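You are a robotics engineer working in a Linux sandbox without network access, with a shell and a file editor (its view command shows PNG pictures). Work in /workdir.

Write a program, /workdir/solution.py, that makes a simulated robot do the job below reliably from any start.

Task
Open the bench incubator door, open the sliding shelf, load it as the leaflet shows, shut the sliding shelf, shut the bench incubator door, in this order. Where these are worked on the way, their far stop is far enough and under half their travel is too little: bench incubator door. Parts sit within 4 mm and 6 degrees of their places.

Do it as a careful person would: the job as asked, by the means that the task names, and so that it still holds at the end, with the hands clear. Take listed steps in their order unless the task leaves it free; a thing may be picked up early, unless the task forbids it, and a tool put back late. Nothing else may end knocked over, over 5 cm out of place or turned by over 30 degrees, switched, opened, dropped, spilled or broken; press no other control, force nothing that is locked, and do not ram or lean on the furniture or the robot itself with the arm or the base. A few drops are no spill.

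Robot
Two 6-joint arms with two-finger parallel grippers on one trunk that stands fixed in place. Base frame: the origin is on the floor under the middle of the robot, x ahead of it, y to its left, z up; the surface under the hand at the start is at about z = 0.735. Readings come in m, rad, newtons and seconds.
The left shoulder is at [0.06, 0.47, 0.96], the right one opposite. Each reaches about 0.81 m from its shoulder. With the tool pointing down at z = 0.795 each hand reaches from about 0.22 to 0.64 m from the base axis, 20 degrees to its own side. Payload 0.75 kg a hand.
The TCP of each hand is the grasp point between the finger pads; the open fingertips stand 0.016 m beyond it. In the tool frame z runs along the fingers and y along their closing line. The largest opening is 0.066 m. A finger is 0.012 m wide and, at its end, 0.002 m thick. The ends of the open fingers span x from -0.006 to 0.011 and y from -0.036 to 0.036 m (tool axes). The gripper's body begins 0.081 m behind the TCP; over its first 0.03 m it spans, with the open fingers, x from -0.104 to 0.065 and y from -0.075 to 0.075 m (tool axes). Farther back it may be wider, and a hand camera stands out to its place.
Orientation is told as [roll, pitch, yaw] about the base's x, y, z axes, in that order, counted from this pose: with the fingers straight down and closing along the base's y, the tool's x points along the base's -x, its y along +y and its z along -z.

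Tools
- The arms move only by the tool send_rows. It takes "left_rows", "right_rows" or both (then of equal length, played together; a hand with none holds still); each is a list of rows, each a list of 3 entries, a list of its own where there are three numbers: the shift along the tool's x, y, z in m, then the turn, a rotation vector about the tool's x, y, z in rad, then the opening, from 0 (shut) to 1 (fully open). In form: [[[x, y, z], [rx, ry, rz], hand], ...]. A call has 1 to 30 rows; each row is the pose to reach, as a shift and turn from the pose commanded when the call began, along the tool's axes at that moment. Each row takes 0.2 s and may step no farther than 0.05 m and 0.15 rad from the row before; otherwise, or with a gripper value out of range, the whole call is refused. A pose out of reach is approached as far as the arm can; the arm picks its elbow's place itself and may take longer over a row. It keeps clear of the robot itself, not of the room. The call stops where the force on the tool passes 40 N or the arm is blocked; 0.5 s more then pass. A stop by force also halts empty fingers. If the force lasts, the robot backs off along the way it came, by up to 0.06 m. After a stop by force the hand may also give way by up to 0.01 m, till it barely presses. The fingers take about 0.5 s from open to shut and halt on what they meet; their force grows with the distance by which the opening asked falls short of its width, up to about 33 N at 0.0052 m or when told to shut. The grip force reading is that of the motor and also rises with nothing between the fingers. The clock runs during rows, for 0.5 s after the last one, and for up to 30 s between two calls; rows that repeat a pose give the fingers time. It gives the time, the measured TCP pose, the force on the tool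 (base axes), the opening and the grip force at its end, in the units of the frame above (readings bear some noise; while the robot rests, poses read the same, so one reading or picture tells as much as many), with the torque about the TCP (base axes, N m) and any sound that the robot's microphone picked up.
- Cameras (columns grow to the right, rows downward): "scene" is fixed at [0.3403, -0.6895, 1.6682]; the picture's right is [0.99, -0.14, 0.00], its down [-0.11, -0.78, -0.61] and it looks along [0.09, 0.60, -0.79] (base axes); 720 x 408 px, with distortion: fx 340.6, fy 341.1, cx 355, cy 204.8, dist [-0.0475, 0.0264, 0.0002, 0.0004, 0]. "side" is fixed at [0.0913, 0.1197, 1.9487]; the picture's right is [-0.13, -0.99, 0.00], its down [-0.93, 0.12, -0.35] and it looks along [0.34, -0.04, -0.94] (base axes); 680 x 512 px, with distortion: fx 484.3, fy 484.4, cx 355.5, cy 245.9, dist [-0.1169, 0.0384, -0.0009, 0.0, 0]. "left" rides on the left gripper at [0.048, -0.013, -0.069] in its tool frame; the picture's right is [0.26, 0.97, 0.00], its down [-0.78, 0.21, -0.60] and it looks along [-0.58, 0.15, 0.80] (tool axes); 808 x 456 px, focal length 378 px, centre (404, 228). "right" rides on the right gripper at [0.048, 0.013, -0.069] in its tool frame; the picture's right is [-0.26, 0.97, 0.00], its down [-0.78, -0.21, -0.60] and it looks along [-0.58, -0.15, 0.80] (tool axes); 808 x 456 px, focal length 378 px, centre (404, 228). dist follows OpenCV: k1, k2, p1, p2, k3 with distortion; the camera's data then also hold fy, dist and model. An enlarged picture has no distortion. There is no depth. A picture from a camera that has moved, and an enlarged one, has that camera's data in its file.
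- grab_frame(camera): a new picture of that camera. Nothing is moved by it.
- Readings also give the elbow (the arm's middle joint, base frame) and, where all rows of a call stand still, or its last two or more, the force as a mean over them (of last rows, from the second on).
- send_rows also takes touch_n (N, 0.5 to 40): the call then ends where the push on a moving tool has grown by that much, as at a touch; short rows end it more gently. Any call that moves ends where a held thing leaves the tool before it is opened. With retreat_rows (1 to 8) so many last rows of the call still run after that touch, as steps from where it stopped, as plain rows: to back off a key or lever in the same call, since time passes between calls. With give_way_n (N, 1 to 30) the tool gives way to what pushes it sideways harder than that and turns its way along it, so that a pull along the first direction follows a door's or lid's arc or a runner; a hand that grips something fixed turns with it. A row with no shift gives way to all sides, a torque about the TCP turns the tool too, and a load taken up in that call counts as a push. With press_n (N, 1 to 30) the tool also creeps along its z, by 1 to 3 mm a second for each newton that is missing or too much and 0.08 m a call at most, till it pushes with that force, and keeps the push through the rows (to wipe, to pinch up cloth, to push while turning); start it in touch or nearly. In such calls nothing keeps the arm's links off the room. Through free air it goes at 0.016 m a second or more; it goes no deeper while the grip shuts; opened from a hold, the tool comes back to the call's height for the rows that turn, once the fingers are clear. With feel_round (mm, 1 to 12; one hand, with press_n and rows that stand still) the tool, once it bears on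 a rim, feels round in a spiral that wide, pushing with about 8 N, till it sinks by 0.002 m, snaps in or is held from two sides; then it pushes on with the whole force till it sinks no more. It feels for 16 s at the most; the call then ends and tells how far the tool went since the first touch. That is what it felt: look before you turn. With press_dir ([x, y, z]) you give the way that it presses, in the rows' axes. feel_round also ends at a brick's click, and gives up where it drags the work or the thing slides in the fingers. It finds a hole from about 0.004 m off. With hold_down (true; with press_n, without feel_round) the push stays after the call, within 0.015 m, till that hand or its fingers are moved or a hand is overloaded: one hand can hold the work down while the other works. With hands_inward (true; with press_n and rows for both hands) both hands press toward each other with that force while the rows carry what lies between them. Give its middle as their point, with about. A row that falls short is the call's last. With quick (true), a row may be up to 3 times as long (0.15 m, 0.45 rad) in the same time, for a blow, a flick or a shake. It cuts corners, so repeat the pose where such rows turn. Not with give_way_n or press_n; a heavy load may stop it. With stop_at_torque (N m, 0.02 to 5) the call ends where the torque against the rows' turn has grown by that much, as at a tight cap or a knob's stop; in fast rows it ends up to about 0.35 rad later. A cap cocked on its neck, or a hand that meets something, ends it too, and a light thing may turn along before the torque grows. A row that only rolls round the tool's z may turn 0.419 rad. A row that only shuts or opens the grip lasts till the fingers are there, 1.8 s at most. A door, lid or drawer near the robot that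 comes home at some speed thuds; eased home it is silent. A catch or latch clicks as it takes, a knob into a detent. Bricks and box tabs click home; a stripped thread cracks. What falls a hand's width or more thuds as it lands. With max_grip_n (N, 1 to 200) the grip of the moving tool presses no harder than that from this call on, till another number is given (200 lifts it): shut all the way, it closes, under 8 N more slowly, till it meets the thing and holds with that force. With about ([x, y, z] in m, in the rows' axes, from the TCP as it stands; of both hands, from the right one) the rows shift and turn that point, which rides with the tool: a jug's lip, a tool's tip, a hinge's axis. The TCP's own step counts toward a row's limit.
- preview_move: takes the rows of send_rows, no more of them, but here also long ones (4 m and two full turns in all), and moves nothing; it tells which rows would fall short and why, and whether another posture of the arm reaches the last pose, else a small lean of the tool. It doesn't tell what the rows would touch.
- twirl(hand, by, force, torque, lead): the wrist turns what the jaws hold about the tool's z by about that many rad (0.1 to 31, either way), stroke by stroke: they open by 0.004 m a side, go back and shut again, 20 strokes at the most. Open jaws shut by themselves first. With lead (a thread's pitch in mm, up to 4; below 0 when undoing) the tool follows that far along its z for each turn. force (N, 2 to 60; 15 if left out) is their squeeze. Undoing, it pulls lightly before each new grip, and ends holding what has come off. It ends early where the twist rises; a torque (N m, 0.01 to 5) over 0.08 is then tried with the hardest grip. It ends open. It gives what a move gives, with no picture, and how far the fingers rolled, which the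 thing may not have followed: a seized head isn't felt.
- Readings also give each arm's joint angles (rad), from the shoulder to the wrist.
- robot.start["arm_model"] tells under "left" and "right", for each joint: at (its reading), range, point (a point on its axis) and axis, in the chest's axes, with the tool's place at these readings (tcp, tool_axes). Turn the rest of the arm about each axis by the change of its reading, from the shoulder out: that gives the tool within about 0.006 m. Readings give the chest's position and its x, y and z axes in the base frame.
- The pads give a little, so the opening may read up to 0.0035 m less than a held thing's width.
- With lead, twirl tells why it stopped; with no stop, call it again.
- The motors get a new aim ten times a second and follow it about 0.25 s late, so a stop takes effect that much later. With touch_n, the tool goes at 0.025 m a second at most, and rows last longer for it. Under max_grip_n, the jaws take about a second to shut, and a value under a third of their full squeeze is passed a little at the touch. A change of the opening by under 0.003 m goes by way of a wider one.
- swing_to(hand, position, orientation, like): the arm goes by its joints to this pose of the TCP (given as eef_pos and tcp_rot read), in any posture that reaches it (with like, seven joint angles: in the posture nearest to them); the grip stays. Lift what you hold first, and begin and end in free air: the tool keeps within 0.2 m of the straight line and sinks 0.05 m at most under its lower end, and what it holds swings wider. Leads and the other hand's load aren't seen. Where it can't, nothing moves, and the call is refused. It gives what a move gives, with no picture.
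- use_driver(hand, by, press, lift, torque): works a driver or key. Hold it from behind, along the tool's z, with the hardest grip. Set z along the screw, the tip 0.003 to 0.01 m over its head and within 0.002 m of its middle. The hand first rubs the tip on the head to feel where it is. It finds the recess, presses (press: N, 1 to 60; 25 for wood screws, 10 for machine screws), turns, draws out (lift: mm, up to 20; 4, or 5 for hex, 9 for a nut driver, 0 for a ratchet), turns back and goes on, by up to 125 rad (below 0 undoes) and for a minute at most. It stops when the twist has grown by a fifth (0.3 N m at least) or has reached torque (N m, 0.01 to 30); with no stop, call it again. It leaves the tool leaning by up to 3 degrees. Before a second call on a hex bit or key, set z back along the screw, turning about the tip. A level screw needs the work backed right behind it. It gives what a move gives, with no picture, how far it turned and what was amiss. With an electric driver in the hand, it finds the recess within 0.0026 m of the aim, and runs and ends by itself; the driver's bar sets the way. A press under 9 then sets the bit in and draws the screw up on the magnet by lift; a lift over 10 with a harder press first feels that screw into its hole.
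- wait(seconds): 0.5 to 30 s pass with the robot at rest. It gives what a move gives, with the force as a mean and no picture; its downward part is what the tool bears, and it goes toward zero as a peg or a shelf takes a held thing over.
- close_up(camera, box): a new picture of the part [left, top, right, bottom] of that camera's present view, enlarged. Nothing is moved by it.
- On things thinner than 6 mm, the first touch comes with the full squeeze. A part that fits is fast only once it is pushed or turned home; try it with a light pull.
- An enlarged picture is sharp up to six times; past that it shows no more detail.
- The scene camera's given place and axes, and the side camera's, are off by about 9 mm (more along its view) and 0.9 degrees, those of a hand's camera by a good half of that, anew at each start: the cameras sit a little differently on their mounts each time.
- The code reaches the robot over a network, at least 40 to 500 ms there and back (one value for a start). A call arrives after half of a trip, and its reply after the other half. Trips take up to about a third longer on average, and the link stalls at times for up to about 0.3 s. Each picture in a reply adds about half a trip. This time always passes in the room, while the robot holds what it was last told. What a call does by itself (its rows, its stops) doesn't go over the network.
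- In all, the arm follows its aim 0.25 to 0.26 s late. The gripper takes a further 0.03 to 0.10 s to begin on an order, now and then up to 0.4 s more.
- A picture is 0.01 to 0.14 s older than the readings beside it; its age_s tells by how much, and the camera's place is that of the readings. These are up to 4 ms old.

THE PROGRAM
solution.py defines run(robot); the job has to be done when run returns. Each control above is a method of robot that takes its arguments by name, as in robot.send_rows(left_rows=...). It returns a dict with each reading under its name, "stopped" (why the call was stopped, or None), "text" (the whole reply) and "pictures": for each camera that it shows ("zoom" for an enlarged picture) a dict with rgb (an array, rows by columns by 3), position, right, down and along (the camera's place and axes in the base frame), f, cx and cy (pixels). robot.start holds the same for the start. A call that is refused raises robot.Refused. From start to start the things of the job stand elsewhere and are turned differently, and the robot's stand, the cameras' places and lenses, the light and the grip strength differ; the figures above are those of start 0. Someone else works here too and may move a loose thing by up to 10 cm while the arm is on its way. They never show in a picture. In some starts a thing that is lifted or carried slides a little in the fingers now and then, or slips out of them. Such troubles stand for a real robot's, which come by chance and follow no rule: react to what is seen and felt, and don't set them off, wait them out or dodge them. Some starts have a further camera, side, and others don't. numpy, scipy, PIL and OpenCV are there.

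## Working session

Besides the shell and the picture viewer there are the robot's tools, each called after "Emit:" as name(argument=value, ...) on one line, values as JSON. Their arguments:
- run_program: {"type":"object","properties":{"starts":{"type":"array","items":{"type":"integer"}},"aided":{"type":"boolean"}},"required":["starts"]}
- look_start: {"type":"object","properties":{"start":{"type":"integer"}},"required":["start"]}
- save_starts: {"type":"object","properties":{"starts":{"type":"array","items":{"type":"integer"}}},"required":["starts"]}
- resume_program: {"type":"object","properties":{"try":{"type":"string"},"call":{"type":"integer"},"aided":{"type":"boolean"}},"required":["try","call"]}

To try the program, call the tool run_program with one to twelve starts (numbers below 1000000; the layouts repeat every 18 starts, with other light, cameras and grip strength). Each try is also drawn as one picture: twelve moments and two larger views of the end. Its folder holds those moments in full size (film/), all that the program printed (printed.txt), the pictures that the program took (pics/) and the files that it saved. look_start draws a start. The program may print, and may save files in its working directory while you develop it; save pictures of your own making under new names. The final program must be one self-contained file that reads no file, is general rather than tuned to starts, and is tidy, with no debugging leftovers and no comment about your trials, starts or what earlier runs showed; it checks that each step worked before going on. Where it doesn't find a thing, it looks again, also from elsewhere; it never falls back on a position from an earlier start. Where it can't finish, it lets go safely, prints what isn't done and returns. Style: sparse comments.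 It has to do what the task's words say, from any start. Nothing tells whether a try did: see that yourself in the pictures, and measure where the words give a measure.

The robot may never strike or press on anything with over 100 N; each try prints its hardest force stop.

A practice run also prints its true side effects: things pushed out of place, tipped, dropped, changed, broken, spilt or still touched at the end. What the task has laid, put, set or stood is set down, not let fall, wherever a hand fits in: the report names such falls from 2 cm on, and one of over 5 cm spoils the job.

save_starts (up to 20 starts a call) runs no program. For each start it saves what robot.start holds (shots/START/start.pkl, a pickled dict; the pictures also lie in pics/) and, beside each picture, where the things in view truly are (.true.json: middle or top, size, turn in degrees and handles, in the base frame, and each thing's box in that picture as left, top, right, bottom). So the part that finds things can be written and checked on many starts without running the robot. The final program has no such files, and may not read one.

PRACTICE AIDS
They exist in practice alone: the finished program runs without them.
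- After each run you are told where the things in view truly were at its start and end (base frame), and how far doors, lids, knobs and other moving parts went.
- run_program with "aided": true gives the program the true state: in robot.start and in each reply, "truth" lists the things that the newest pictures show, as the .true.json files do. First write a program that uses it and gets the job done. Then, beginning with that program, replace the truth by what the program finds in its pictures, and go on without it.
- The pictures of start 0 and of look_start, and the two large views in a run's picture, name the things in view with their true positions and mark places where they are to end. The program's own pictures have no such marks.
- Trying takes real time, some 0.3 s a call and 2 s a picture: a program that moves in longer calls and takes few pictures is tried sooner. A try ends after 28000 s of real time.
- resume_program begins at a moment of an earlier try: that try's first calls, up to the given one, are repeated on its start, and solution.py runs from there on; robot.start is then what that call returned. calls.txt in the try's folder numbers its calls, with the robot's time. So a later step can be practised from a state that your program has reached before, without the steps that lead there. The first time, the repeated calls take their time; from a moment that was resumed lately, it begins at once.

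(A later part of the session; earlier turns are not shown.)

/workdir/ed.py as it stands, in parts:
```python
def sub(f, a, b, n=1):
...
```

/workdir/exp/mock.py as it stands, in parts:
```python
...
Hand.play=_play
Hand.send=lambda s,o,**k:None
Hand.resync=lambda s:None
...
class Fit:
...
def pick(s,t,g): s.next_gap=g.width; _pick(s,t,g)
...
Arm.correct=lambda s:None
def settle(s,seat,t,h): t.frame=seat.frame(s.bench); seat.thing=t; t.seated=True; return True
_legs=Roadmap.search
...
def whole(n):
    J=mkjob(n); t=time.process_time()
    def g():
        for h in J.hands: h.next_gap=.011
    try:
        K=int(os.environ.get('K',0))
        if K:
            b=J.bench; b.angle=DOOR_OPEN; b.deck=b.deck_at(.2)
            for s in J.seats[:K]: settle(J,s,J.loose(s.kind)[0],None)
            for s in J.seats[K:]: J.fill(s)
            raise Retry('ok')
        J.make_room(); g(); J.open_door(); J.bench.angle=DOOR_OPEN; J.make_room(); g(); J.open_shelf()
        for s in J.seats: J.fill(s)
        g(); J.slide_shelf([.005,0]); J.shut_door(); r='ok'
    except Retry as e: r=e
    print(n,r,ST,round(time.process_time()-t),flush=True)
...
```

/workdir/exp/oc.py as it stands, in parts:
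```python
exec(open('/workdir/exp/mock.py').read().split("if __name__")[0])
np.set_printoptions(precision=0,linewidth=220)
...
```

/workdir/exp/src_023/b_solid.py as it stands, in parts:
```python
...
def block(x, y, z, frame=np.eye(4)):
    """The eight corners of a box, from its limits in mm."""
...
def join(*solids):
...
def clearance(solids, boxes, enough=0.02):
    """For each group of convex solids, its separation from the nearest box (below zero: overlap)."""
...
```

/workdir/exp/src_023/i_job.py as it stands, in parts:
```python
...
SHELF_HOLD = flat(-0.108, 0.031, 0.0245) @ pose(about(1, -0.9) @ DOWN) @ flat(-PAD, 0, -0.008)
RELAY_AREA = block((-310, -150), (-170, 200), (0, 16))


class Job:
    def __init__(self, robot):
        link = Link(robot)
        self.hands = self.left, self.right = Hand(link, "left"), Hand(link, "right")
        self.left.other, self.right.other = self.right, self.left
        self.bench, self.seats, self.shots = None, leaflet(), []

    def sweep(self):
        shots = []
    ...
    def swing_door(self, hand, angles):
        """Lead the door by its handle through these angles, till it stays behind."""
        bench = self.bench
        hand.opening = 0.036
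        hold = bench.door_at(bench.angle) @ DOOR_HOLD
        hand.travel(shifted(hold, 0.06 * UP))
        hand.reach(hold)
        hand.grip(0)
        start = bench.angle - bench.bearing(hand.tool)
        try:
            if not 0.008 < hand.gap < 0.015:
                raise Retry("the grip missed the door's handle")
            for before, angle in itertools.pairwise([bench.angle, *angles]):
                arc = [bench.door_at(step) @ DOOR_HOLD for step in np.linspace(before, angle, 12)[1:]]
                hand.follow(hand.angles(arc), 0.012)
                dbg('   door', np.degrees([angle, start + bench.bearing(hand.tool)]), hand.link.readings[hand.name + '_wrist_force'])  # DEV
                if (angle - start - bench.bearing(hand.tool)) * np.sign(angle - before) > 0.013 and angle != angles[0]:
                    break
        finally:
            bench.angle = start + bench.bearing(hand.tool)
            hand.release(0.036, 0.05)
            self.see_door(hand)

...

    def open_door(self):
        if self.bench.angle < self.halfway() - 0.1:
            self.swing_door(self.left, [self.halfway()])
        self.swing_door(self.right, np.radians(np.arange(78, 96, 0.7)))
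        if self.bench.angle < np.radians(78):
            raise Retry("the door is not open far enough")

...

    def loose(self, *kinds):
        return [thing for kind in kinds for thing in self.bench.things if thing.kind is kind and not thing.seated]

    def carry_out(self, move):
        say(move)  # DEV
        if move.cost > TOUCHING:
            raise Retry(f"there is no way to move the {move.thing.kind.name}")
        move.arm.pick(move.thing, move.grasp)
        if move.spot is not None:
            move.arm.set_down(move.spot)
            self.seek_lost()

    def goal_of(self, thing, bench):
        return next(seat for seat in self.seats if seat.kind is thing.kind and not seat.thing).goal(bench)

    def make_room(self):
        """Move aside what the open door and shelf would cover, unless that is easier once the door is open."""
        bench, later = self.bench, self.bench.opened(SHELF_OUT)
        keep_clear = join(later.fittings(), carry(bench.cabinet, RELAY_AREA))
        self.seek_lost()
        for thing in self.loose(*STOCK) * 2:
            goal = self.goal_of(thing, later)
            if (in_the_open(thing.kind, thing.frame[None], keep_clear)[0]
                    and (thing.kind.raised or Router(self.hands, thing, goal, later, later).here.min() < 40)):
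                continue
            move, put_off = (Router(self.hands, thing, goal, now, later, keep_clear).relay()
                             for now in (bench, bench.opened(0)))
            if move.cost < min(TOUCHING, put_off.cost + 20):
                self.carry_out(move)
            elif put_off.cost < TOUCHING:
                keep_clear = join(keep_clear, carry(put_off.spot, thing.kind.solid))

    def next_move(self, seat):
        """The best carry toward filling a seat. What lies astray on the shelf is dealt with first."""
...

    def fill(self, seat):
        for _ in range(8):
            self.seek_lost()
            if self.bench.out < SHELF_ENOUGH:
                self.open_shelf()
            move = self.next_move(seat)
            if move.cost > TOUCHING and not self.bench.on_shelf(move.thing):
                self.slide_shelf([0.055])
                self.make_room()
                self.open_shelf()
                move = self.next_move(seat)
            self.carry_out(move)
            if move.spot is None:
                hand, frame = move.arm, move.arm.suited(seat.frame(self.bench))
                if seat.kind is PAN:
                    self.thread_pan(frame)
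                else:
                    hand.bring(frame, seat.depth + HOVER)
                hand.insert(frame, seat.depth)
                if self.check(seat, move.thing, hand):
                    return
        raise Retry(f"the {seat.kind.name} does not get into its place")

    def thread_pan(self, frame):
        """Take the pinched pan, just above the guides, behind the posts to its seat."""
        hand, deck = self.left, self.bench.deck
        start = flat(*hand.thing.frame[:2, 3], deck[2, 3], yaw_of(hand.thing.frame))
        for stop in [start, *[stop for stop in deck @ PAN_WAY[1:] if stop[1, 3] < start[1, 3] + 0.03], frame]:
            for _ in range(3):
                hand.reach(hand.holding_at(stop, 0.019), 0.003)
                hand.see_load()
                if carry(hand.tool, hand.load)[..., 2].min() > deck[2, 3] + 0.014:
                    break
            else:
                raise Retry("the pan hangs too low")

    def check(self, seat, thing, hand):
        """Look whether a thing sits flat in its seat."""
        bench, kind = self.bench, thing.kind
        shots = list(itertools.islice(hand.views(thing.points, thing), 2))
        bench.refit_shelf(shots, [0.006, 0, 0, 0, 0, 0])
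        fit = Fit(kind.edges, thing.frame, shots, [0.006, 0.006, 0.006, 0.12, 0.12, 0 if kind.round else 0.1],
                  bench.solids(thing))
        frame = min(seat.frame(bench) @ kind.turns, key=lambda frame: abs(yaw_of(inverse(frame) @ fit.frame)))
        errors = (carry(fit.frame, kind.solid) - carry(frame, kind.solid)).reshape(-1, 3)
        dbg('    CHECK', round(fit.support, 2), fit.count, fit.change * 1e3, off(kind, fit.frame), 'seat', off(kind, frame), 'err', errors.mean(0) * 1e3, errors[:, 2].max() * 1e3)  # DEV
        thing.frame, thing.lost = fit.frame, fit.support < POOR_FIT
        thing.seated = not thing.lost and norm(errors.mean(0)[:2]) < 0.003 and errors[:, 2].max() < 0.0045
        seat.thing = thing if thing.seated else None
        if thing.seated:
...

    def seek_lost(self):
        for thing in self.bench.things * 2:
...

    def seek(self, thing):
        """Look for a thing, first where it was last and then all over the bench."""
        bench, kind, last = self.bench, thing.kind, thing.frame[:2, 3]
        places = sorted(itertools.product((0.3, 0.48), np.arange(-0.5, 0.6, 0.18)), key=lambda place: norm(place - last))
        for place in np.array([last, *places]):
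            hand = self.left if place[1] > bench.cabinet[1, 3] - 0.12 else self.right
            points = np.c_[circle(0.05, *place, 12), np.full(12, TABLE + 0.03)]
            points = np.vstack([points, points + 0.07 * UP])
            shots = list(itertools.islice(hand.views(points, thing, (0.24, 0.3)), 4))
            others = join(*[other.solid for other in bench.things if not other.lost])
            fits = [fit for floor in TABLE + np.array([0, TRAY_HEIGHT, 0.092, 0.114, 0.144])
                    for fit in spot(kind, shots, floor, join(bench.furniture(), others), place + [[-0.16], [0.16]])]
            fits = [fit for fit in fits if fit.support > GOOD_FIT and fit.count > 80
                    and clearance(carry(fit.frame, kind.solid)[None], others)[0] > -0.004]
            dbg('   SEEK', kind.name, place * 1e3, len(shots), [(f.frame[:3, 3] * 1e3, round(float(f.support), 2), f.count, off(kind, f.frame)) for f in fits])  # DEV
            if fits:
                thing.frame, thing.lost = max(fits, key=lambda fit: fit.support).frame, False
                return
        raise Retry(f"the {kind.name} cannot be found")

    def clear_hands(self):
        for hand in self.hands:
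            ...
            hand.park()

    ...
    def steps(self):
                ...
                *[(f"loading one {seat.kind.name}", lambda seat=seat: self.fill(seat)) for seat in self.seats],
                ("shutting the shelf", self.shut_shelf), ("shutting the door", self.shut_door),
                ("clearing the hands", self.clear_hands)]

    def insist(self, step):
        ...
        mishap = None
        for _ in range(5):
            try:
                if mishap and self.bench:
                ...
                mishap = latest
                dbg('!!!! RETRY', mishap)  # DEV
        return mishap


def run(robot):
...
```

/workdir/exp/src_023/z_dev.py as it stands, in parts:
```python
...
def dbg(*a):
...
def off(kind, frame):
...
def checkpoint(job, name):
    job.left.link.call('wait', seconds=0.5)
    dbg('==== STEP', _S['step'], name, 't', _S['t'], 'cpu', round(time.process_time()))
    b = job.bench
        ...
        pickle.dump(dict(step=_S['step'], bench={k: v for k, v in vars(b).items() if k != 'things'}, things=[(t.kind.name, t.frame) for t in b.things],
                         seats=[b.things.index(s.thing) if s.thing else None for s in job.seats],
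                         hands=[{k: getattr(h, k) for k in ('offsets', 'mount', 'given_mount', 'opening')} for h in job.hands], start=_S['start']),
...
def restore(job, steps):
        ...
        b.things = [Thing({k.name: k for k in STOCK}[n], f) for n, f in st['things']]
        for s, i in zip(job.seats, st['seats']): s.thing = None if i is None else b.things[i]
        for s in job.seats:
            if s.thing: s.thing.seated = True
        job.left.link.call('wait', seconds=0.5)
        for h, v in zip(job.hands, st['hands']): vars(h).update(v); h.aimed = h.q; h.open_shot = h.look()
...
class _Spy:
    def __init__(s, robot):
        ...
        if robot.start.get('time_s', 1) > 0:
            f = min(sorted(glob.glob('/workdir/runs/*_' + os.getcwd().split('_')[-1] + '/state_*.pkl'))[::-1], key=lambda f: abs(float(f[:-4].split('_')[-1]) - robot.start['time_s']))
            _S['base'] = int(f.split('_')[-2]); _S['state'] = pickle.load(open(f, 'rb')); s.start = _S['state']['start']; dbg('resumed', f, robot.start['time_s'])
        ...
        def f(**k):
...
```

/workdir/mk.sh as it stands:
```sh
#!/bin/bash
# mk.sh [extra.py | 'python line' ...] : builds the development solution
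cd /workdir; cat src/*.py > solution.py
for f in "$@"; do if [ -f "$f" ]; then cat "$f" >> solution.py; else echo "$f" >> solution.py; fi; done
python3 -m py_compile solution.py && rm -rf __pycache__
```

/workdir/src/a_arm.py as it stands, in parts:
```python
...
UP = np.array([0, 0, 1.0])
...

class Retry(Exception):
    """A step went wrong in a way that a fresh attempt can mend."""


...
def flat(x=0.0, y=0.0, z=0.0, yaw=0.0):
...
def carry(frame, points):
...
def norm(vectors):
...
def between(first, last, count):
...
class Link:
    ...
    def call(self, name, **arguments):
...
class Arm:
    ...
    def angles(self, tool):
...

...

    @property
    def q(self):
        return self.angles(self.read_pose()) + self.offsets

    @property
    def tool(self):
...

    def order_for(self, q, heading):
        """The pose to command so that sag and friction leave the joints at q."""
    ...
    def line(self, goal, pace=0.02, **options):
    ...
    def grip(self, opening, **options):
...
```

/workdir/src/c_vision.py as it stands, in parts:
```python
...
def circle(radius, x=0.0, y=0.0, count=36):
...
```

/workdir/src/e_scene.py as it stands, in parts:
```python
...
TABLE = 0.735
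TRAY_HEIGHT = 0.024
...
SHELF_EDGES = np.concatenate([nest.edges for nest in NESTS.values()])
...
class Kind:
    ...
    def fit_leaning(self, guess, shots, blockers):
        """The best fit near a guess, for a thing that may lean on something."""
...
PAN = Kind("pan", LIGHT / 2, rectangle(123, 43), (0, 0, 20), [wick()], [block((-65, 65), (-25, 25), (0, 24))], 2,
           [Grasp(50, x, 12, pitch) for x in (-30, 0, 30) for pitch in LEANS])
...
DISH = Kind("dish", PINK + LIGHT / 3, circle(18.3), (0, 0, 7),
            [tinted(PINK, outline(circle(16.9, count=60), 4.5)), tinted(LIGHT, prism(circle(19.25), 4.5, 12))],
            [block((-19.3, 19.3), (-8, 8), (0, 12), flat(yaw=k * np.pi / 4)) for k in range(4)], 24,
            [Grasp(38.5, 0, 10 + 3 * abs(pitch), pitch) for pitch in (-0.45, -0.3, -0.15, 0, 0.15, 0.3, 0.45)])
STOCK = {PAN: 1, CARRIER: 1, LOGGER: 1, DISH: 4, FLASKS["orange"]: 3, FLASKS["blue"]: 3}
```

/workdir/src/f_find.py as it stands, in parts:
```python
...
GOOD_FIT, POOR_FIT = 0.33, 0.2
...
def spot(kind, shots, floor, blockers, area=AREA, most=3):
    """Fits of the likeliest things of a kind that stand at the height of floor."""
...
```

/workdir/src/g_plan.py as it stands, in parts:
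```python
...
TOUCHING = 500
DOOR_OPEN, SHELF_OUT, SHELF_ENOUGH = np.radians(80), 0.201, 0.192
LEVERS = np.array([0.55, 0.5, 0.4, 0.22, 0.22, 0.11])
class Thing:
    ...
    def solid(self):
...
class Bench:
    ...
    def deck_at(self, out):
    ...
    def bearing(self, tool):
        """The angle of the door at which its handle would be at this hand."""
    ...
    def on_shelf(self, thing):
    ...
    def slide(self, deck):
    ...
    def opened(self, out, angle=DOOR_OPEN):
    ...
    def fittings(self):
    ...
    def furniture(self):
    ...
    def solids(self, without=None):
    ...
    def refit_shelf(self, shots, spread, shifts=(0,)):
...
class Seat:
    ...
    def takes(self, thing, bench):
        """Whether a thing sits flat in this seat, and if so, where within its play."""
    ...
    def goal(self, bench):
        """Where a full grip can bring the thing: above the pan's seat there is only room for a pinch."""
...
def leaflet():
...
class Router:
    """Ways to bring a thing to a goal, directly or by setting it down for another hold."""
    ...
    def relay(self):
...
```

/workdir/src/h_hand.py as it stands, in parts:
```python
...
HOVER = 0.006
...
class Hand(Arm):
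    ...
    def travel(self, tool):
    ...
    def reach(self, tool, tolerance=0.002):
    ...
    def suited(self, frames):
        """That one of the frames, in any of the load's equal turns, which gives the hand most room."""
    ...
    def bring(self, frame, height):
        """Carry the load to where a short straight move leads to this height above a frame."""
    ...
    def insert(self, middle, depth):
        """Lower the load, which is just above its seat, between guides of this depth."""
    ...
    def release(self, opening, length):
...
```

```bash
cd /workdir && cat > /tmp/e2.py <<'E'
import sys; sys.path.insert(0,'/workdir')
from ed import *
G='src/g_plan.py'; I='src/i_job.py'; A='src/a_arm.py'; E_='src/e_scene.py'; Z='src/z_dev.py'
sub(A,'''class Retry(Exception):
    """A step went wrong in a way that a fresh attempt can mend."""
''','''class Mishap(Exception):
    """A step went wrong."""


class Retry(Mishap):
    """A step went wrong in a way that a fresh attempt can mend."""
''')
sub(I,'''        self.bench, self.seats, self.shots = None, leaflet(), []
''','''        self.bench, self.seats, self.shots = None, leaflet(), []
        self.loader, self.drawn = self.left, SHELF_ENOUGH
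''')
sub(I,'''        """Lead the door by its handle through these angles, till it stays behind."""''','''        """Lead the door by its handle through these angles, till it stays behind or its catch has taken."""''')
sub(I,'''        start = bench.angle - bench.bearing(hand.tool)
''','''        start, clicks = bench.angle - bench.bearing(hand.tool), hand.link.clicks
''')
sub(I,'''                if (angle - start - bench.bearing(hand.tool)) * np.sign(angle - before) > 0.013 and angle != angles[0]:
                    break
''','''                lag = (angle - start - bench.bearing(hand.tool)) * np.sign(angle - before)
                if (lag > 0.013 and angle != angles[0]) or (hand.link.clicks > clicks and angle < 0.003):
                    break
''')
between(I,'''    def open_door(self):''','''    def loose(self''','''    def bring_door(self, angles):
        """Swing the door to these angles, each arm doing its own part of the way."""
        halfway, way = self.halfway(), 1 if angles[0] > 1.2 else -1
        first, second = self.hands[::way]
        if (halfway - self.bench.angle) * way > 0.1:
            self.swing_door(first, [halfway])
        if abs(angles[0] - halfway) > 0.1:
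            self.swing_door(second, angles)

    def open_door(self):
        self.bring_door(np.radians(np.arange(78, 96, 0.7)))
        if self.bench.angle < DOOR_ENOUGH:
            raise Retry("the door is not open far enough")

    def shut_door(self):
        if self.bench.angle > DOOR_SHUT:
            self.bring_door(np.radians(np.arange(1.5, -3, -0.7)))
        if self.bench.angle > DOOR_SHUT:
            raise Retry("the door is not shut")

    def slide_shelf(self, places):
        """Lead the shelf by its handle through these places, till it meets a stop. Tells whether it did."""
        bench, hand = self.bench, self.left
        self.hand_shelf_to(hand)
        hand.opening = 0.03
        hold = bench.deck @ SHELF_HOLD
        hand.travel(hold @ flat(z=-0.05))
        hand.reach(hold)
        hand.grip(0)
        start, forces = hand.tool[0, 3], []
        try:
            if not 0.005 < hand.gap < 0.013:
                raise Retry("the grip missed the shelf's handle")
            for place in places:
                hand.line(bench.deck @ flat(bench.out - place) @ SHELF_HOLD, 0.008)
                forces.append(hand.force)
                dbg('   shelf', place, bench.out + start - hand.tool[0, 3], hand.force)  # DEV
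                if norm(forces[-1] - forces[0]) > 9:
                    return True
            return False
        finally:
            bench.slide(bench.deck @ flat(hand.tool[0, 3] - start))
            hand.release(0.03, 0.045)
            self.see_shelf()

    def see_shelf(self):
        bench, spread = self.bench, [0.012, 0.005, 0.004, 0, 0, 0.012]
        if bench.out < 0.05:
            return
        shots = list(itertools.islice(self.loader.views(carry(bench.deck, SHELF_EDGES[::20, 0] + 0.002 * UP)), 3))
        if not bench.refit_shelf(shots, spread):
            bench.refit_shelf(shots, spread, np.arange(-0.016, bench.out + 0.008, 0.016))

    def hand_shelf_to(self, hand):
        """The arms differ by a few millimetres, so the one that works at the shelf measures it itself."""
        if hand is not self.loader:
            self.loader = hand
            self.see_shelf()

    def open_shelf(self):
        for enough in (SHELF_ENOUGH, SHELF_ENOUGH - 0.008):
            self.slide_shelf(SHELF_OUT + np.array([-0.008, -0.003, 0.001]))
            if self.bench.out > enough:
                self.drawn = self.bench.out
                return
        raise Retry("the shelf is not out far enough")

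    def shut_shelf(self):
        if self.bench.out > 0.002:
            home = self.slide_shelf(np.arange(0.006, -0.02, -0.002))
            if not home or self.bench.out > 0.006:
                raise Retry("the shelf is not shut")

''')
sub(I,'''seat.kind is thing.kind and not seat.thing).goal(bench)''','''seat.kind is thing.kind and not seat.filled).goal(bench)''')
sub(I,'''        for thing in self.loose(*STOCK) * 2:
''','''        for thing in [thing for thing in self.loose(*STOCK) if not bench.on_shelf(thing)] * 2:
''')
sub(I,'''        move.arm.pick(move.thing, move.grasp)
''','''        if move.spot is None or move.spot[2, 3] > TABLE:
            self.hand_shelf_to(move.arm)
        move.arm.pick(move.thing, move.grasp)
''')
between(I,'''    def fill(self, seat):''','''    def thread_pan(''','''    def uncover(self, thing):
        """Take away what keeps the hands from a thing: shelf, door, or else its nearest neighbour."""
        bench = self.bench
        ways = ((0.055, DOOR_OPEN), (0.055, self.halfway()), (0.025, 0.3))
        costs = [Router(self.hands, thing, thing.frame, bench.opened(*way), bench).here.min() for way in ways]
        dbg('   UNCOVER', thing.kind.name, costs)  # DEV
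        neighbours = [other for other in self.loose(*STOCK) if other is not thing]
        if min(costs) < TOUCHING:
            out, angle = ways[np.argmin(costs + np.array([0, 30, 60]))]
            self.slide_shelf([out])
            if angle < DOOR_OPEN:
                self.bring_door([angle])
        elif neighbours:
            other = min(neighbours, key=lambda other: clearance(other.solid[None], thing.solid, 0.2)[0])
            around = carry(thing.frame, block((-130, 130), (-130, 130), (0, 16)))
            self.carry_out(Router(self.hands, other, self.goal_of(other, bench), bench, bench, around).relay())

    def reopen(self):
        if self.bench.angle < DOOR_ENOUGH:
            self.make_room()
            self.open_door()
        if self.bench.out < self.drawn - 0.007:
            self.make_room()
            self.open_shelf()

    def fill(self, seat):
        for _ in range(10):
            self.seek_lost()
            self.reopen()
            if self.check(seat):
                return
            self.seek_lost()
            move = self.next_move(seat)
            if move.cost > TOUCHING and not self.bench.on_shelf(move.thing):
                self.uncover(move.thing)
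                continue
            self.carry_out(move)
            if move.spot is None:
                hand, frame = move.arm, move.arm.suited(seat.frame(self.bench))
                if seat.kind is PAN:
                    self.thread_pan(frame)
                else:
                    hand.bring(frame, seat.depth + HOVER)
                hand.insert(frame, seat.depth)
        raise Mishap(f"the {seat.kind.name} does not get into its place")

    def review(self):
        """The wells are shallow, so the dishes are looked at once more when everything is loaded."""
        for seat in self.seats:
            if seat.kind is DISH:
                self.fill(seat)

''')
between(I,'''    def check(self, seat, thing, hand):''','''    def seek_lost(''','''    def check(self, seat):
        """Look whether the thing that is at a seat sits in it."""
        bench = self.bench
        for thing in bench.things:
            if thing.kind is seat.kind and norm((thing.frame - seat.frame(bench))[:3, 3]) < 0.012:
                views, shots = self.loader.views(thing.points, thing), []
                for _ in range(2):
                    shots += itertools.islice(views, 2)
                    bench.refit_shelf(shots, [0.006, 0, 0, 0, 0, 0])
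                    fit = thing.kind.fit_leaning(thing.frame, shots, bench.solids(thing))
                    dbg('    check', round(fit.support, 2), fit.count, fit.change * 1e3)  # DEV
                    thing.lost = fit.support < POOR_FIT
                    if not thing.lost:
                        thing.frame = fit.frame
                    if seat.takes(thing, bench):
                        return True
        return False

''')
between(I,'''    def seek(self, thing):''','''    def clear_hands(''','''    def seek(self, thing):
        """Look for a thing, first where it was last and then all over the bench."""
        bench, kind, last = self.bench, thing.kind, thing.frame[:2, 3]
        others = join(*[other.solid for other in bench.things if not other.lost])
        blockers, taken = join(bench.furniture(), others), join(bench.fittings(), others)
        for place in [last, *sorted(SEARCH_PLACES, key=lambda place: norm(place - last))] * 2:
            hand = self.left if place[1] > bench.cabinet[1, 3] - 0.12 else self.right
            points = np.c_[circle(0.05, *place, 12), np.full(12, TABLE + 0.03)]
            shots = list(itertools.islice(hand.views(np.vstack([points, points + 0.07 * UP]), thing, (0.24, 0.3)), 4))
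            fits = [kind.fit_leaning(fit.frame, shots, blockers) if 0.1 < fit.support < GOOD_FIT else fit
                    for floor in FLOORS for fit in spot(kind, shots, floor, blockers, place + [[-0.16], [0.16]])]
            fits = [fit for fit in fits if fit.support > GOOD_FIT and fit.count > 80
                    and clearance(carry(fit.frame, kind.solid)[None], taken)[0] > -0.005]
            dbg('   SEEK', kind.name, place * 1e3, len(shots), [(f.frame[:3, 3] * 1e3, round(float(f.support), 2), f.count, off(kind, f.frame)) for f in fits])  # DEV
            if fits:
                thing.frame, thing.lost = max(fits, key=lambda fit: fit.support * fit.count ** 0.3).frame, False
                return
        raise Mishap(f"the {kind.name} cannot be found")

''')
sub(I,'''RELAY_AREA = block((-310, -150), (-170, 200), (0, 16))
''','''RELAY_AREA = block((-310, -150), (-170, 200), (0, 16))
SEARCH_PLACES = np.array(list(itertools.product((0.3, 0.48), np.arange(-0.5, 0.6, 0.18))))
FLOORS = TABLE + np.array([0, TRAY_HEIGHT, 0.092, 0.114, 0.144])
''')
sub(I,'''                ("shutting the shelf", self.shut_shelf), ("shutting the door", self.shut_door),
                ("clearing the hands", self.clear_hands)]''','''                ("checking the dishes", self.review), ("shutting the shelf", self.shut_shelf),
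                ("shutting the door", self.shut_door), ("clearing the hands", self.clear_hands)]''')
sub(I,'''        for _ in range(5):
            try:''','''        for _ in range(7):
            try:''')
sub(I,'''                dbg('!!!! RETRY', mishap)  # DEV
''','''                dbg('!!!! RETRY', mishap)  # DEV
            except Mishap as latest:
                return latest
''')
sub(G,'''DOOR_OPEN, SHELF_OUT, SHELF_ENOUGH = np.radians(80), 0.201, 0.192''','''DOOR_OPEN, DOOR_ENOUGH, DOOR_SHUT = np.radians([80, 78, 0.8])
SHELF_OUT, SHELF_ENOUGH = 0.201, 0.192''')
sub(A,'''    def order_for(''','''    @property
    def force(self):
        return np.array(self.link.readings[self.name + "_wrist_force"])

    def order_for(''')
sub(I,"hand.link.readings[hand.name + '_wrist_force']","hand.force")
sub(Z,"seats=[b.things.index(s.thing) if s.thing else None for s in job.seats],","seats=[int(np.argmin([norm((t.frame - s.frame(b))[:3, 3]) + (t.kind is not s.kind) for t in b.things])) if s.filled else None for s in job.seats], loader=job.loader.name, drawn=job.drawn,")
between(Z,"        for s, i in zip(job.seats, st['seats'])","        job.left.link.call('wait', seconds=0.5)\n        for h","""        for s, i in zip(job.seats, st['seats']):
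            if i is not None: s.takes(b.things[i], b)
        job.loader = getattr(job, st.get('loader', 'left')); job.drawn = st.get('drawn', job.drawn)
""")
E
python3 /tmp/e2.py && ./mk.sh && python3 - <<'E'
import re
s=open('/workdir/exp/mock.py').read()
s=s.replace("def settle(s,seat,t,h): t.frame=seat.frame(s.bench); seat.thing=t; t.seated=True; return True","def settle(s,seat,t,h): t.frame=seat.frame(s.bench); return seat.takes(t,s.bench)")
s=s.replace("Hand.send=","Hand.force=np.zeros(3)\nHand.send=")
s=s.replace("g(); J.open_shelf()\n","g(); J.open_shelf(); J.bench.slide(J.bench.deck_at(OUT)); J.drawn=OUT\n").replace("V=int(","OUT=float(os.environ.get('OUT',.195))\nV=int(")
s=s.replace("b.deck=b.deck_at(.2)","b.deck=b.deck_at(OUT); J.drawn=OUT")
s=s.replace("for s in J.seats: J.fill(s)\n","for s in J.seats: J.fill(s)\n        J.review()\n")
open('/workdir/exp/mock.py','w').write(s)
E
export OMP_NUM_THREADS=1; (V=1 timeout 500 python3 exp/mock.py 8 > /tmp/m8.txt 2>&1 &  V=1 timeout 500 python3 exp/mock.py 4 > /tmp/m4.txt 2>&1; wait); cat /tmp/m8.txt /tmp/m4.txt
```

```text
6s dish left 45 (38.5, 0, 10, 0, 0, 0.0, 0.0) [0.38 0.04] (array([0.42, 0.5 ]), np.float64(0.0))
12s dish left 48 (38.5, 0, 11, 0.3, 0, 0.0, 0.0) [ 0.32 -0.05] (array([0.36, 0.5 ]), np.float64(0.0))
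15s dish left 60 (38.5, 0, 11, -0.45, 0, 0.0, 0.0) [ 0.31 -0.12] (array([0.3, 0.5]), np.float64(0.0))
20s pan right 33 (50, 0, 12, 0, 0, 0.0, 0.0) [ 0.48 -0.32] (array([ 0.28, -0.02]), np.float64(1.57))
      search 0.02 4 1.1 [30.  18.7]
22s pan left 7 (50, 0, 12, 0, 0, 0.0, 0.0) [ 0.28 -0.02] (array([0.42, 0.09]), np.float64(1.57))
23s pan left 0 (2.4, 64, 24, 0.52, 1, 1.6, 0.0) [0.42 0.09] None
26s logger right 60 (50, 0, 15, -0.75, 0, 1.6, 0.0) [ 0.47 -0.22] (array([ 0.32, -0.02]), np.float64(1.57))
      search 0.02 0 1.3 [22.8  18.05]
      search 0.015 4 1.1 [22.8  18.05]
29s logger left 34 (50, 0, 15, -0.75, 0, 1.6, 0.0) [ 0.32 -0.02] None
      search 0.011 3 0.5 [13.97 30.  ]
      search 0.015 2 0.0 [18.66 13.54]
      search 0.011 3 0.4 [18.05 20.97]
35s carrier right 20 (6, 0, 20, -0.25, 0, 1.6, 0.0) [ 0.29 -0.26] (array([ 0.26, -0.02]), np.float64(1.57))
      search 0.02 4 1.4 [26.79 23.9 ]
37s carrier left 0 (6, 0, 20, 0, 0, 1.6, 0.0) [ 0.26 -0.02] None
      search 0.015 3 0.3 [19.05 11.72]
39s dish left 13 (38.5, 0, 10, 0.15, 0, 0.0, 0.0) [0.42 0.5 ] None
40s dish left 44 (38.5, 0, 11, -0.45, 0, 0.0, 0.0) [0.36 0.5 ] None
      search 0.02 4 1.1 [27.83 11.7 ]
42s dish left 13 (38.5, 0, 10, 0.15, 0, 0.0, 0.0) [0.3 0.5] None
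47s dish right 50 (38.5, 0, 11, -0.3, 0, 0.0, 0.0) [ 0.28 -0.49] (array([0.24, 0.  ]), np.float64(0.0))
49s dish left 12 (38.5, 0, 10, 0, 0, 0.0, 0.0) [0.24 0.  ] None
51s orange flask left 42 (21, -51, 15, -0.35, 0, 0.0, 0) [0.34 0.24] None
53s orange flask left 24 (50, 8, 20, -0.5, 0, 0.0, 0.0) [0.46 0.22] None
54s orange flask left 32 (21, -51, 15, 0, 0, 0.0, -0.3) [0.34 0.4 ] None
57s blue flask left 80 (21, -51, 15, -0.45, 0, 0.0, -0.55) [0.45 0.39] None
      search 0.02 3 1.1 [19.84 21.99]
63s blue flask left 69 (50, 0, 20, 0, 0, 0.0, 0.0) [0.34 0.31] (array([0.27, 0.08]), np.float64(-1.18))
65s blue flask left 47 (21, -51, 15, -0.35, 0, 0.0, -0.45) [0.27 0.08] None
67s blue flask left 46 (21, -51, 15, 0, 0, 0.0, -0.55) [0.45 0.32] None
8 ok {'rows': 6133, 'pics': 162, 'moves': 22, 'worst': np.float64(80.44158241023062), 'margin': 0.011} 70
2s pan left 36 (50, 0, 12, 0, 0, 0.0, 0.0) [0.38 0.09] (array([0.4 , 0.55]), np.float64(0.0))
9s dish left 48 (38.5, 0, 11, 0.3, 0, 0.0, 0.0) [ 0.35 -0.03] (array([0.3 , 0.55]), np.float64(0.0))
13s pan left 7 (50, 0, 12, 0, 0, 0.0, 0.0) [0.4  0.55] (array([0.42, 0.14]), np.float64(1.57))
14s pan left 0 (2.4, 64, 24, 0.52, 1, 1.6, 0.0) [0.42 0.14] None
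16s logger right 88 (50, 0, 15, 0.25, 0, 1.6, 0.0) [ 0.33 -0.4 ] (array([ 0.27, -0.02]), np.float64(0.0))
18s logger left 60 (50, 0, 15, 0.75, 0, 1.6, 0.0) [ 0.27 -0.02] None
21s carrier right 21 (6, 0, 20, 0, 0, 1.6, 0.0) [ 0.51 -0.23] (array([0.26, 0.03]), np.float64(1.57))
      search 0.02 5 1.3 [21.59 19.05]
22s carrier left 0 (6, 0, 20, 0, 0, 1.6, 0.0) [0.26 0.03] None
24s dish left 13 (38.5, 0, 10, 0.15, 0, 0.0, 0.0) [0.3  0.55] None
34s dish right 81 (38.5, 0, 10, 0, 0, 0.0, 0.0) [ 0.41 -0.35] (array([0.23, 0.03]), np.float64(0.0))
35s dish left 46 (38.5, 0, 11, -0.45, 0, 0.0, 0.0) [0.23 0.03] None
43s dish right 46 (38.5, 0, 10, 0, 0, 0.0, 0.0) [ 0.49 -0.4 ] (array([0.27, 0.03]), np.float64(0.0))
44s dish left 12 (38.5, 0, 10, 0, 0, 0.0, 0.0) [0.27 0.03] None
49s dish right 47 (38.5, 0, 10, -0.15, 0, 0.0, 0.0) [ 0.29 -0.28] (array([0.24, 0.03]), np.float64(0.0))
50s dish left 12 (38.5, 0, 10, 0, 0, 0.0, 0.0) [0.24 0.03] None
53s orange flask left 12 (50, 0, 20, 0, 1, 0.0, 0.0) [0.34 0.29] None
55s orange flask left 2 (50, 8, 20, -0.25, 0, 0.0, 0.0) [0.46 0.29] None
56s orange flask left 21 (50, -10, 14, 0, 0, 0.0, 0.0) [0.34 0.45] None
65s blue flask left 96 (21, -51, 15, -0.45, 0, 0.0, -0.55) [0.46 0.45] None
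      search 0.02 5 1.4 [19.66 21.99]
73s blue flask left 58 (50, 0, 20, 0, 0, 0.0, 0.0) [0.34 0.37] (array([0.27, 0.15]), np.float64(-1.57))
75s blue flask left 37 (21, -51, 15, -0.35, 0, 0.0, -0.3) [0.27 0.15] None
79s blue flask left 52 (50, 0, 20, 0, 0, 0.0, 0.0) [0.44 0.37] (array([0.27, 0.13]), np.float64(-1.18))
81s blue flask left 29 (21, -51, 15, -0.2, 0, 0.0, -0.3) [0.27 0.13] None
4 ok {'rows': 6209, 'pics': 166, 'moves': 23, 'worst': np.float64(95.62962254704567), 'margin': 0.02} 82
```

```bash
cd /workdir; cat exp/ev2.py; ls runs | tr '\n' ' '
```

```text
exec(open('/workdir/exp/m.py').read())
np.set_printoptions(precision=1)
for d in sys.argv[1:]:
    L=[]; dbg=lambda *a:L.append(a)
    A,S=load(d,cal='none'); S=[s for s in S if s.call<=80]; T=truths(S)
    J=Job.__new__(Job); J.hands=J.left,J.right=A; J.shots=[]; J.sweep=lambda:S; t0=time.process_time()
    _lv=Calibration.level
    def lv(s,*a): v=s.values[:24].copy(); _lv(s,*a); print('  dv',(s.values[:24]-v)*1e3)
    Calibration.level=lv; J.survey(); Calibration.level=_lv
    b=J.bench; cab=b.cabinet; W=flat(.51,round(cab[1,3]/.05)*.05,cab[2,3])@inverse(cab); P=np.array([tframe(t)[:3,3] for t in T])
    D=np.array([min((W@t.frame)[:3,3]-P,key=norm) for t in b.things])*1e3
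    print(d,round(time.process_time()-t0),'s cab',[l[4:] for l in L if l[0]=='cabinet'][-1]); print(D.T); print('  ',' '.join(f'{l[1][:3]} {l[2][-2][1]}/{l[2][-1][1]}' for l in L[-6:]))
    pickle.dump({a.name: (a.offsets, a.mount, a.given_mount) for a in A}, open(f'/workdir/runs/{d}/cal.pkl', 'wb'))
004_start0 004_start10 004_start6 005_start13 005_start2 005_start4 006_start4 007_start4 008_start4 009_start4 010_start4 011_start4 012_start4 013_start4 014_start4 015_start13 015_start2 015_start4 015_start7 016_start4 017_start4 018_start0 018_start17 018_start4 018_start6 019_start17 019_start4 019_start6 020_start4 021_start4 022_start4 023_start0 023_start1 023_start2 023_start3 023_start5 023_start7 023_start8 023_start9 
```

```bash
cd /workdir && export OMP_NUM_THREADS=1; (python3 exp/ev2.py 018_start0 018_start17 018_start6 023_start1 023_start2 023_start3 > /tmp/a.txt 2>&1 & python3 exp/ev2.py 023_start5 023_start7 023_start8 023_start9 015_start13 019_start4 > /tmp/b.txt 2>&1; wait); cat /tmp/a.txt /tmp/b.txt | grep -v "dv \|^ *[-0-9. ]*\]$" | cut -c1-200
```

```text
018_start0 35 s cab (np.float64(0.6144082157210298), 1802, array([513.3,  45.7, 734.1]), np.float64(-0.4086633542304183))
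[[ 0.3 -1.   1.4 -0.4  0.6 -0.7  1.1 -2.1 -1.  -1.6 -2.3 -1.6 -2. ]
 [ 0.4  1.3  0.3  1.  -0.3  0.7 -0.2  0.5  1.2  0.2  1.7  0.7  0.8]
 [-1.1  0.2  0.3 -0.4 -0.9  0.2 -0.4  0.4  0.8  0.1  1.   1.1  0. ]]
   pan 0.64/0.28 car 0.62/0.09 log 0.45/0.14 dis 0.55/0.18 ora 0.65/0.12 blu 0.67/0.1
018_start17 30 s cab (np.float64(0.4971203172339145), 1772, array([506.7,  49.4, 732.9]), np.float64(-0.07770158358270995))
[[-1.7 -1.7 -1.1 -1.1 -1.4 -2.1 -2.3 -1.3 -2.1 -1.2 -1.9 -1.8 -0.9]
 [-1.1 -0.3  0.6 -1.2 -0.5 -0.1 -0.4 -1.1 -1.4 -1.2 -0.6 -0.6 -0.9]
 [-0.1  0.4  0.8 -0.2  0.3 -0.1 -0.5  0.3 -0.2  0.5 -0.4  0.9  0.8]]
   pan 0.68/0.15 car 0.65/0.08 log 0.53/0.1 dis 0.51/0.07 ora 0.63/0.11 blu 0.62/0.14
018_start6 27 s cab (np.float64(0.6189009711061495), 1942, array([510.2,  49.4, 732.9]), np.float64(0.03000824189576894))
[[-1.4 -2.  -0.9 -0.9 -1.1 -0.4 -2.  -0.7 -0.4 -1.4 -1.4 -1.6 -1.7]
 [-0.2 -0.2 -0.2 -0.  -0.5  0.2  0.4 -0.8 -1.5 -1.3 -1.5 -1.  -1. ]
 [-0.5 -0.2  0.6 -1.1  0.2 -0.  -0.5  0.1 -0.1 -0.5  0.  -0.7 -0.6]]
   pan 0.67/0.29 car 0.59/0.13 log 0.56/0.11 dis 0.61/0.15 ora 0.63/0.1 blu 0.61/0.08
023_start1 31 s cab (np.float64(0.5251640482142824), 2032, array([512.9,  47.5, 732.4]), np.float64(-0.5422576459325683))
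[[-1.6 -1.6 -2.6 -2.2 -2.3 -3.1 -2.3 -2.1 -3.1 -1.7 -2.3 -1.9 -3.3]
 [-0.9 -0.2 -0.4  0.  -0.6 -0.3  0.  -2.9 -3.3 -2.5 -3.3 -2.7 -2.5]
 [ 0.7  0.4 -0.3  0.3 -0.8 -0.1 -1.1  0.1  0.3 -0.6  0.6 -0.8 -0.9]]
   pan 0.54/0.07 car 0.66/0.07 log 0.42/0.17 dis 0.52/0.2 ora 0.62/0.12 blu 0.58/0.08
023_start2 26 s cab (np.float64(0.6583302139122093), 1886, array([511. ,   2.9, 734.5]), np.float64(0.3174586740867743))
[[ 0.8  1.  -0.2  0.2 -0.2  0.  -0.7  0.9  0.9  0.5 -0.  -0.3  0.8]
 [-0.4 -0.8 -0.5 -0.2 -0.3 -0.4 -0.7 -1.1 -0.8 -0.6 -0.2 -0.5 -0.2]
 [-0.4  0.1  1.5  0.1 -0.   0.4  0.8 -0.3  0.5  0.3  0.8  0.1  0.8]]
   pan 0.78/0.32 car 0.56/0.05 log 0.64/0.09 dis 0.58/0.18 ora 0.69/0.09 blu 0.71/0.08
023_start3 27 s cab (np.float64(0.5679437162243738), 1891, array([513. ,  52.4, 734.7]), np.float64(0.07573438494431693))
[[ 0.6 -0.1  0.4  0.8  1.1  0.5 -0.  -0.2 -0.3 -0.4  0.3 -0.3 -0.3]
 [-2.6 -1.1 -2.  -2.3 -1.8 -2.2 -2.1 -1.1 -1.7 -1.3 -1.5 -1.3 -1.6]
 [ 0.1 -0.4  1.2 -0.3 -0.1  0.6 -0.3 -0.5  0.1 -0.2 -0.2 -0.3 -0.5]]
   pan 0.68/0.38 car 0.59/0.08 log 0.53/0.17 dis 0.63/0.18 ora 0.61/0.07 blu 0.61/0.07
023_start5 29 s cab (np.float64(0.6094669048691858), 1865, array([511.2,   2.3, 733.3]), np.float64(0.38935873422580125))
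[[-0.9 -0.7 -1.7 -0.6 -0.9 -1.4 -0.1  0.3 -0.7 -0.2  0.  -1.  -0.5]
 [ 0.1 -1.2  0.2 -0.9  0.3  0.4  0.  -1.7 -1.9 -1.6 -1.6 -1.6 -1.7]
 [-0.3 -0.2  0.6 -0.  -0.3 -0.1  0.  -0.1 -0.  -0.3 -0.1 -0.6 -0.6]]
   pan 0.69/0.33 car 0.55/0.08 log 0.5/0.14 dis 0.59/0.16 ora 0.66/0.12 blu 0.68/0.13
023_start7 29 s cab (np.float64(0.6275772948579864), 1880, array([509.5,  50.7, 733.1]), np.float64(0.0985656091468446))
[[-2.1 -1.1 -0.9 -1.7 -1.4 -2.  -2.4 -0.7 -0.6 -0.3 -0.5 -0.3 -0.6]
 [ 0.1  0.9 -0.   0.6  1.  -0.4  0.7 -0.3 -0.8 -0.4 -0.7 -0.3 -0.2]
 [-0.4  0.   0.6  0.4 -0.1 -0.6 -0.2  0.2 -0.   0.2  0.   0.2 -0.1]]
   pan 0.73/0.36 car 0.71/0.09 log 0.62/0.07 dis 0.69/0.17 ora 0.69/0.08 blu 0.68/0.08
023_start8 27 s cab (np.float64(0.6554423004728064), 1831, array([506.9,  -0.1, 733.9]), np.float64(-0.006787311325314742))
[[-0.1 -0.6 -0.4 -0.1 -0.  -0.3 -0.1 -0.5 -0.8 -0.7 -0.2 -0.7 -0.6]
 [-0.5 -0.5 -0.  -0.3 -0.7  0.5  0.1  1.   0.3  0.5  1.   0.9  0.4]
 [-0.7  0.5  0.6 -0.1  0.  -0.4  0.  -0.  -0.  -0.2 -0.3 -0.3 -0. ]]
   pan 0.71/0.31 car 0.71/0.07 log 0.57/0.09 dis 0.73/0.16 ora 0.66/0.09 blu 0.67/0.11
023_start9 27 s cab (np.float64(0.7048842372049631), 1809, array([507.6,  52. , 734.6]), np.float64(0.23577441200394914))
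[[ 0.9 -0.  -0.6 -0.4 -0.1 -0.9 -0.7  0.1 -0.1  0.5  0.3 -0.1  0.3]
 [-0.7  0.3 -0.6 -1.4 -0.6 -1.4 -0.3  0.5 -0.1 -0.1 -0.3  0.1 -0.3]
 [-0.4  0.5 -0.1 -0.1 -0.4  1.2  0.4 -0.3  0.1 -0.2 -0.3 -0.9 -0.6]]
   pan 0.7/0.22 car 0.59/0.08 log 0.55/0.13 dis 0.5/0.17 ora 0.69/0.1 blu 0.69/0.18
015_start13 27 s cab (np.float64(0.70527028300138), 1908, array([515.2,  51.7, 733.5]), np.float64(0.10530457934686606))
[[-0.2 -0.4 -0.6  0.   0.2 -0.1 -0.1 -0.5  0.1 -0.8 -0.3 -0.5 -0.6]
 [ 0.2 -1.4 -0.2 -0.5  0.3  0.5  0.9 -1.  -1.1 -1.3 -1.  -1.1 -1.2]
 [-1.8 -0.2  0.4  0.  -0.  -0.2  0.3  0.4  0.3  0.   0.2  0.3 -0. ]]
   pan 0.65/0.44 car 0.71/0.36 log 0.55/0.17 dis 0.63/0.18 ora 0.66/0.09 blu 0.69/0.07
019_start4 29 s cab (np.float64(0.6999280951070582), 1911, array([514. ,  50.1, 734.5]), np.float64(-0.21905203612494095))
[[ 0.5  0.3 -0.1 -0.1  0.8  0.3  0.3 -0.2 -0.4 -0.4 -0.5 -0.7  0.1]
 [-0.3 -0.1 -0.6 -0.  -0.6  0.  -0.2  0.  -0.8 -0.1 -0.6  0.1 -0. ]
 [ 0.1 -0.5  0.8 -0.3 -0.2 -0.1  0.1  0.  -0.1  0.3 -0.   0.5  0.3]]
   pan 0.77/0.38 car 0.61/0.08 log 0.6/0.1 dis 0.69/0.16 ora 0.69/0.07 blu 0.62/0.12
```

```bash
cd /workdir && export OMP_NUM_THREADS=1; (V=1 timeout 570 python3 exp/mock.py 1 2 3 6 10 15 > /tmp/ma.txt 2>&1 &  V=1 OUT=.19 timeout 570 python3 exp/mock.py 11 12 13 14 16 17 > /tmp/mb.txt 2>&1; wait); grep -h "rows\|Error" /tmp/ma.txt /tmp/mb.txt; grep -h "right.*None" /tmp/ma.txt /tmp/mb.txt; free -m
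```

```text
1 ok {'rows': 5892, 'pics': 158, 'moves': 21, 'worst': np.float64(95.7105295401355), 'margin': 0.008} 77
2 ok {'rows': 6148, 'pics': 168, 'moves': 22, 'worst': np.float64(199.81211923976315), 'margin': 0.02} 62
3 ok {'rows': 6393, 'pics': 170, 'moves': 24, 'worst': np.float64(192.36433274157503), 'margin': 0.011} 77
6 ok {'rows': 6200, 'pics': 166, 'moves': 23, 'worst': np.float64(192.04820721163935), 'margin': 0.015} 74
10 ok {'rows': 6139, 'pics': 166, 'moves': 23, 'worst': np.float64(141.21181409107052), 'margin': 0.015} 69
15 ok {'rows': 6201, 'pics': 168, 'moves': 22, 'worst': np.float64(202.6391552573906), 'margin': 0.015} 74
11 ok {'rows': 6332, 'pics': 170, 'moves': 24, 'worst': np.float64(193.7610055384736), 'margin': 0.015} 72
12 ok {'rows': 6082, 'pics': 164, 'moves': 21, 'worst': np.float64(199.60131283453006), 'margin': 0.02} 70
13 ok {'rows': 6098, 'pics': 158, 'moves': 21, 'worst': np.float64(116.66258916001466), 'margin': 0.015} 65
14 ok {'rows': 6468, 'pics': 178, 'moves': 23, 'worst': np.float64(219.49784894560497), 'margin': 0.02} 72
16 ok {'rows': 5972, 'pics': 164, 'moves': 21, 'worst': np.float64(211.24014668489662), 'margin': 0.011} 76
17 ok {'rows': 6188, 'pics': 162, 'moves': 22, 'worst': np.float64(120.18892089811504), 'margin': 0.008} 62
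118s dish right 40 (38.5, 0, 11, 0.45, 0, 0.0, 0.0) [ 0.4  -0.23] None
403s dish right 40 (38.5, 0, 11, 0.45, 0, 0.0, 0.0) [ 0.42 -0.52] None
116s dish right 42 (38.5, 0, 11, 0.45, 0, 0.0, 0.0) [ 0.52 -0.5 ] None
251s dish right 42 (38.5, 0, 11, 0.45, 0, 0.0, 0.0) [ 0.62 -0.25] None
278s blue flask right 27 (50, 8, 20, 0, 1, 0.0, 0.0) [0.27 0.03] None
332s dish right 42 (38.5, 0, 11, 0.45, 0, 0.0, 0.0) [ 0.31 -0.5 ] None
               total        used        free      shared  buff/cache   available
Mem:            3984         361        3263          13         595        3623
Swap:              0           0           0
```

```bash
cd /workdir && grep -hv search /tmp/ma.txt /tmp/mb.txt | awk '{c=0; for(i=2;i<=5;i++) if ($i=="left"||$i=="right") c=$(i+1); if (c>100 || /rows/) print}' | cut -c1-150; cat /sys/fs/cgroup/memory.max 2>/dev/null
```

```text
1 ok {'rows': 5892, 'pics': 158, 'moves': 21, 'worst': np.float64(95.7105295401355), 'margin': 0.008} 77
90s dish right 200 (38.5, 0, 10, 0, 0, 0.0, 0.0) [ 0.28 -0.2 ] (array([ 0.32, -0.25]), np.float64(0.0))
2 ok {'rows': 6148, 'pics': 168, 'moves': 22, 'worst': np.float64(199.81211923976315), 'margin': 0.02} 62
143s pan right 192 (50, 0, 12, 0, 0, 0.0, 0.0) [ 0.34 -0.17] (array([ 0.28, -0.22]), np.float64(2.36))
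3 ok {'rows': 6393, 'pics': 170, 'moves': 24, 'worst': np.float64(192.36433274157503), 'margin': 0.011} 77
219s pan right 192 (50, 0, 12, 0, 0, 0.0, 0.0) [ 0.46 -0.17] (array([ 0.46, -0.25]), np.float64(0.39))
6 ok {'rows': 6200, 'pics': 166, 'moves': 23, 'worst': np.float64(192.04820721163935), 'margin': 0.015} 74
316s logger right 141 (30, 0, 15, 0.25, 0, 0, 0.0) [ 0.52 -0.17] (array([ 0.27, -0.02]), np.float64(1.57))
319s logger left 127 (30, 0, 15, 0.75, 0, 0, 0.0) [ 0.27 -0.02] (array([0.23, 0.18]), np.float64(1.96))
10 ok {'rows': 6139, 'pics': 166, 'moves': 23, 'worst': np.float64(141.21181409107052), 'margin': 0.015} 69
367s dish right 203 (38.5, 0, 10, 0.15, 0, 0.0, 0.0) [ 0.44 -0.14] (array([ 0.56, -0.27]), np.float64(0.0))
15 ok {'rows': 6201, 'pics': 168, 'moves': 22, 'worst': np.float64(202.6391552573906), 'margin': 0.015} 74
2s pan right 194 (50, -30, 12, 0, 0, 0.0, 0.0) [ 0.46 -0.15] (array([ 0.42, -0.25]), np.float64(2.75))
5s carrier right 122 (6, 0, 20, -0.25, 0, 1.6, 0.0) [ 0.29 -0.18] (array([ 0.32, -0.32]), np.float64(0.0))
11 ok {'rows': 6332, 'pics': 170, 'moves': 24, 'worst': np.float64(193.7610055384736), 'margin': 0.015} 72
80s dish right 200 (38.5, 0, 10, 0, 0, 0.0, 0.0) [ 0.26 -0.18] (array([ 0.3 , -0.22]), np.float64(0.0))
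12 ok {'rows': 6082, 'pics': 164, 'moves': 21, 'worst': np.float64(199.60131283453006), 'margin': 0.02} 70
162s logger right 117 (50, 0, 15, 0.5, 0, 1.6, 0.0) [ 0.51 -0.16] (array([0.27, 0.1 ]), np.float64(0.0))
13 ok {'rows': 6098, 'pics': 158, 'moves': 21, 'worst': np.float64(116.66258916001466), 'margin': 0.015} 65
215s logger right 219 (50, 0, 15, 0.75, 0, 1.6, 0.0) [ 0.46 -0.17] (array([ 0.4 , -0.25]), np.float64(0.0))
14 ok {'rows': 6468, 'pics': 178, 'moves': 23, 'worst': np.float64(219.49784894560497), 'margin': 0.02} 72
303s logger right 211 (50, 0, 15, 0.5, 0, 1.6, 0.0) [ 0.48 -0.06] (array([ 0.52, -0.25]), np.float64(0.0))
16 ok {'rows': 5972, 'pics': 164, 'moves': 21, 'worst': np.float64(211.24014668489662), 'margin': 0.011} 76
360s carrier right 120 (6, 0, 20, 0, 0, 1.6, 0.0) [ 0.41 -0.12] (array([ 0.34, -0.22]), np.float64(0.0))
17 ok {'rows': 6188, 'pics': 162, 'moves': 22, 'worst': np.float64(120.18892089811504), 'margin': 0.008} 62
```

```bash
cd /workdir && ./mk.sh && rm -rf exp/src_024 && cp -r src exp/src_024; df -h /workdir | tail -1; du -sh runs
```

```text
/dev/vda        252G  3.8G   78G   5% /
1.9G	runs
```

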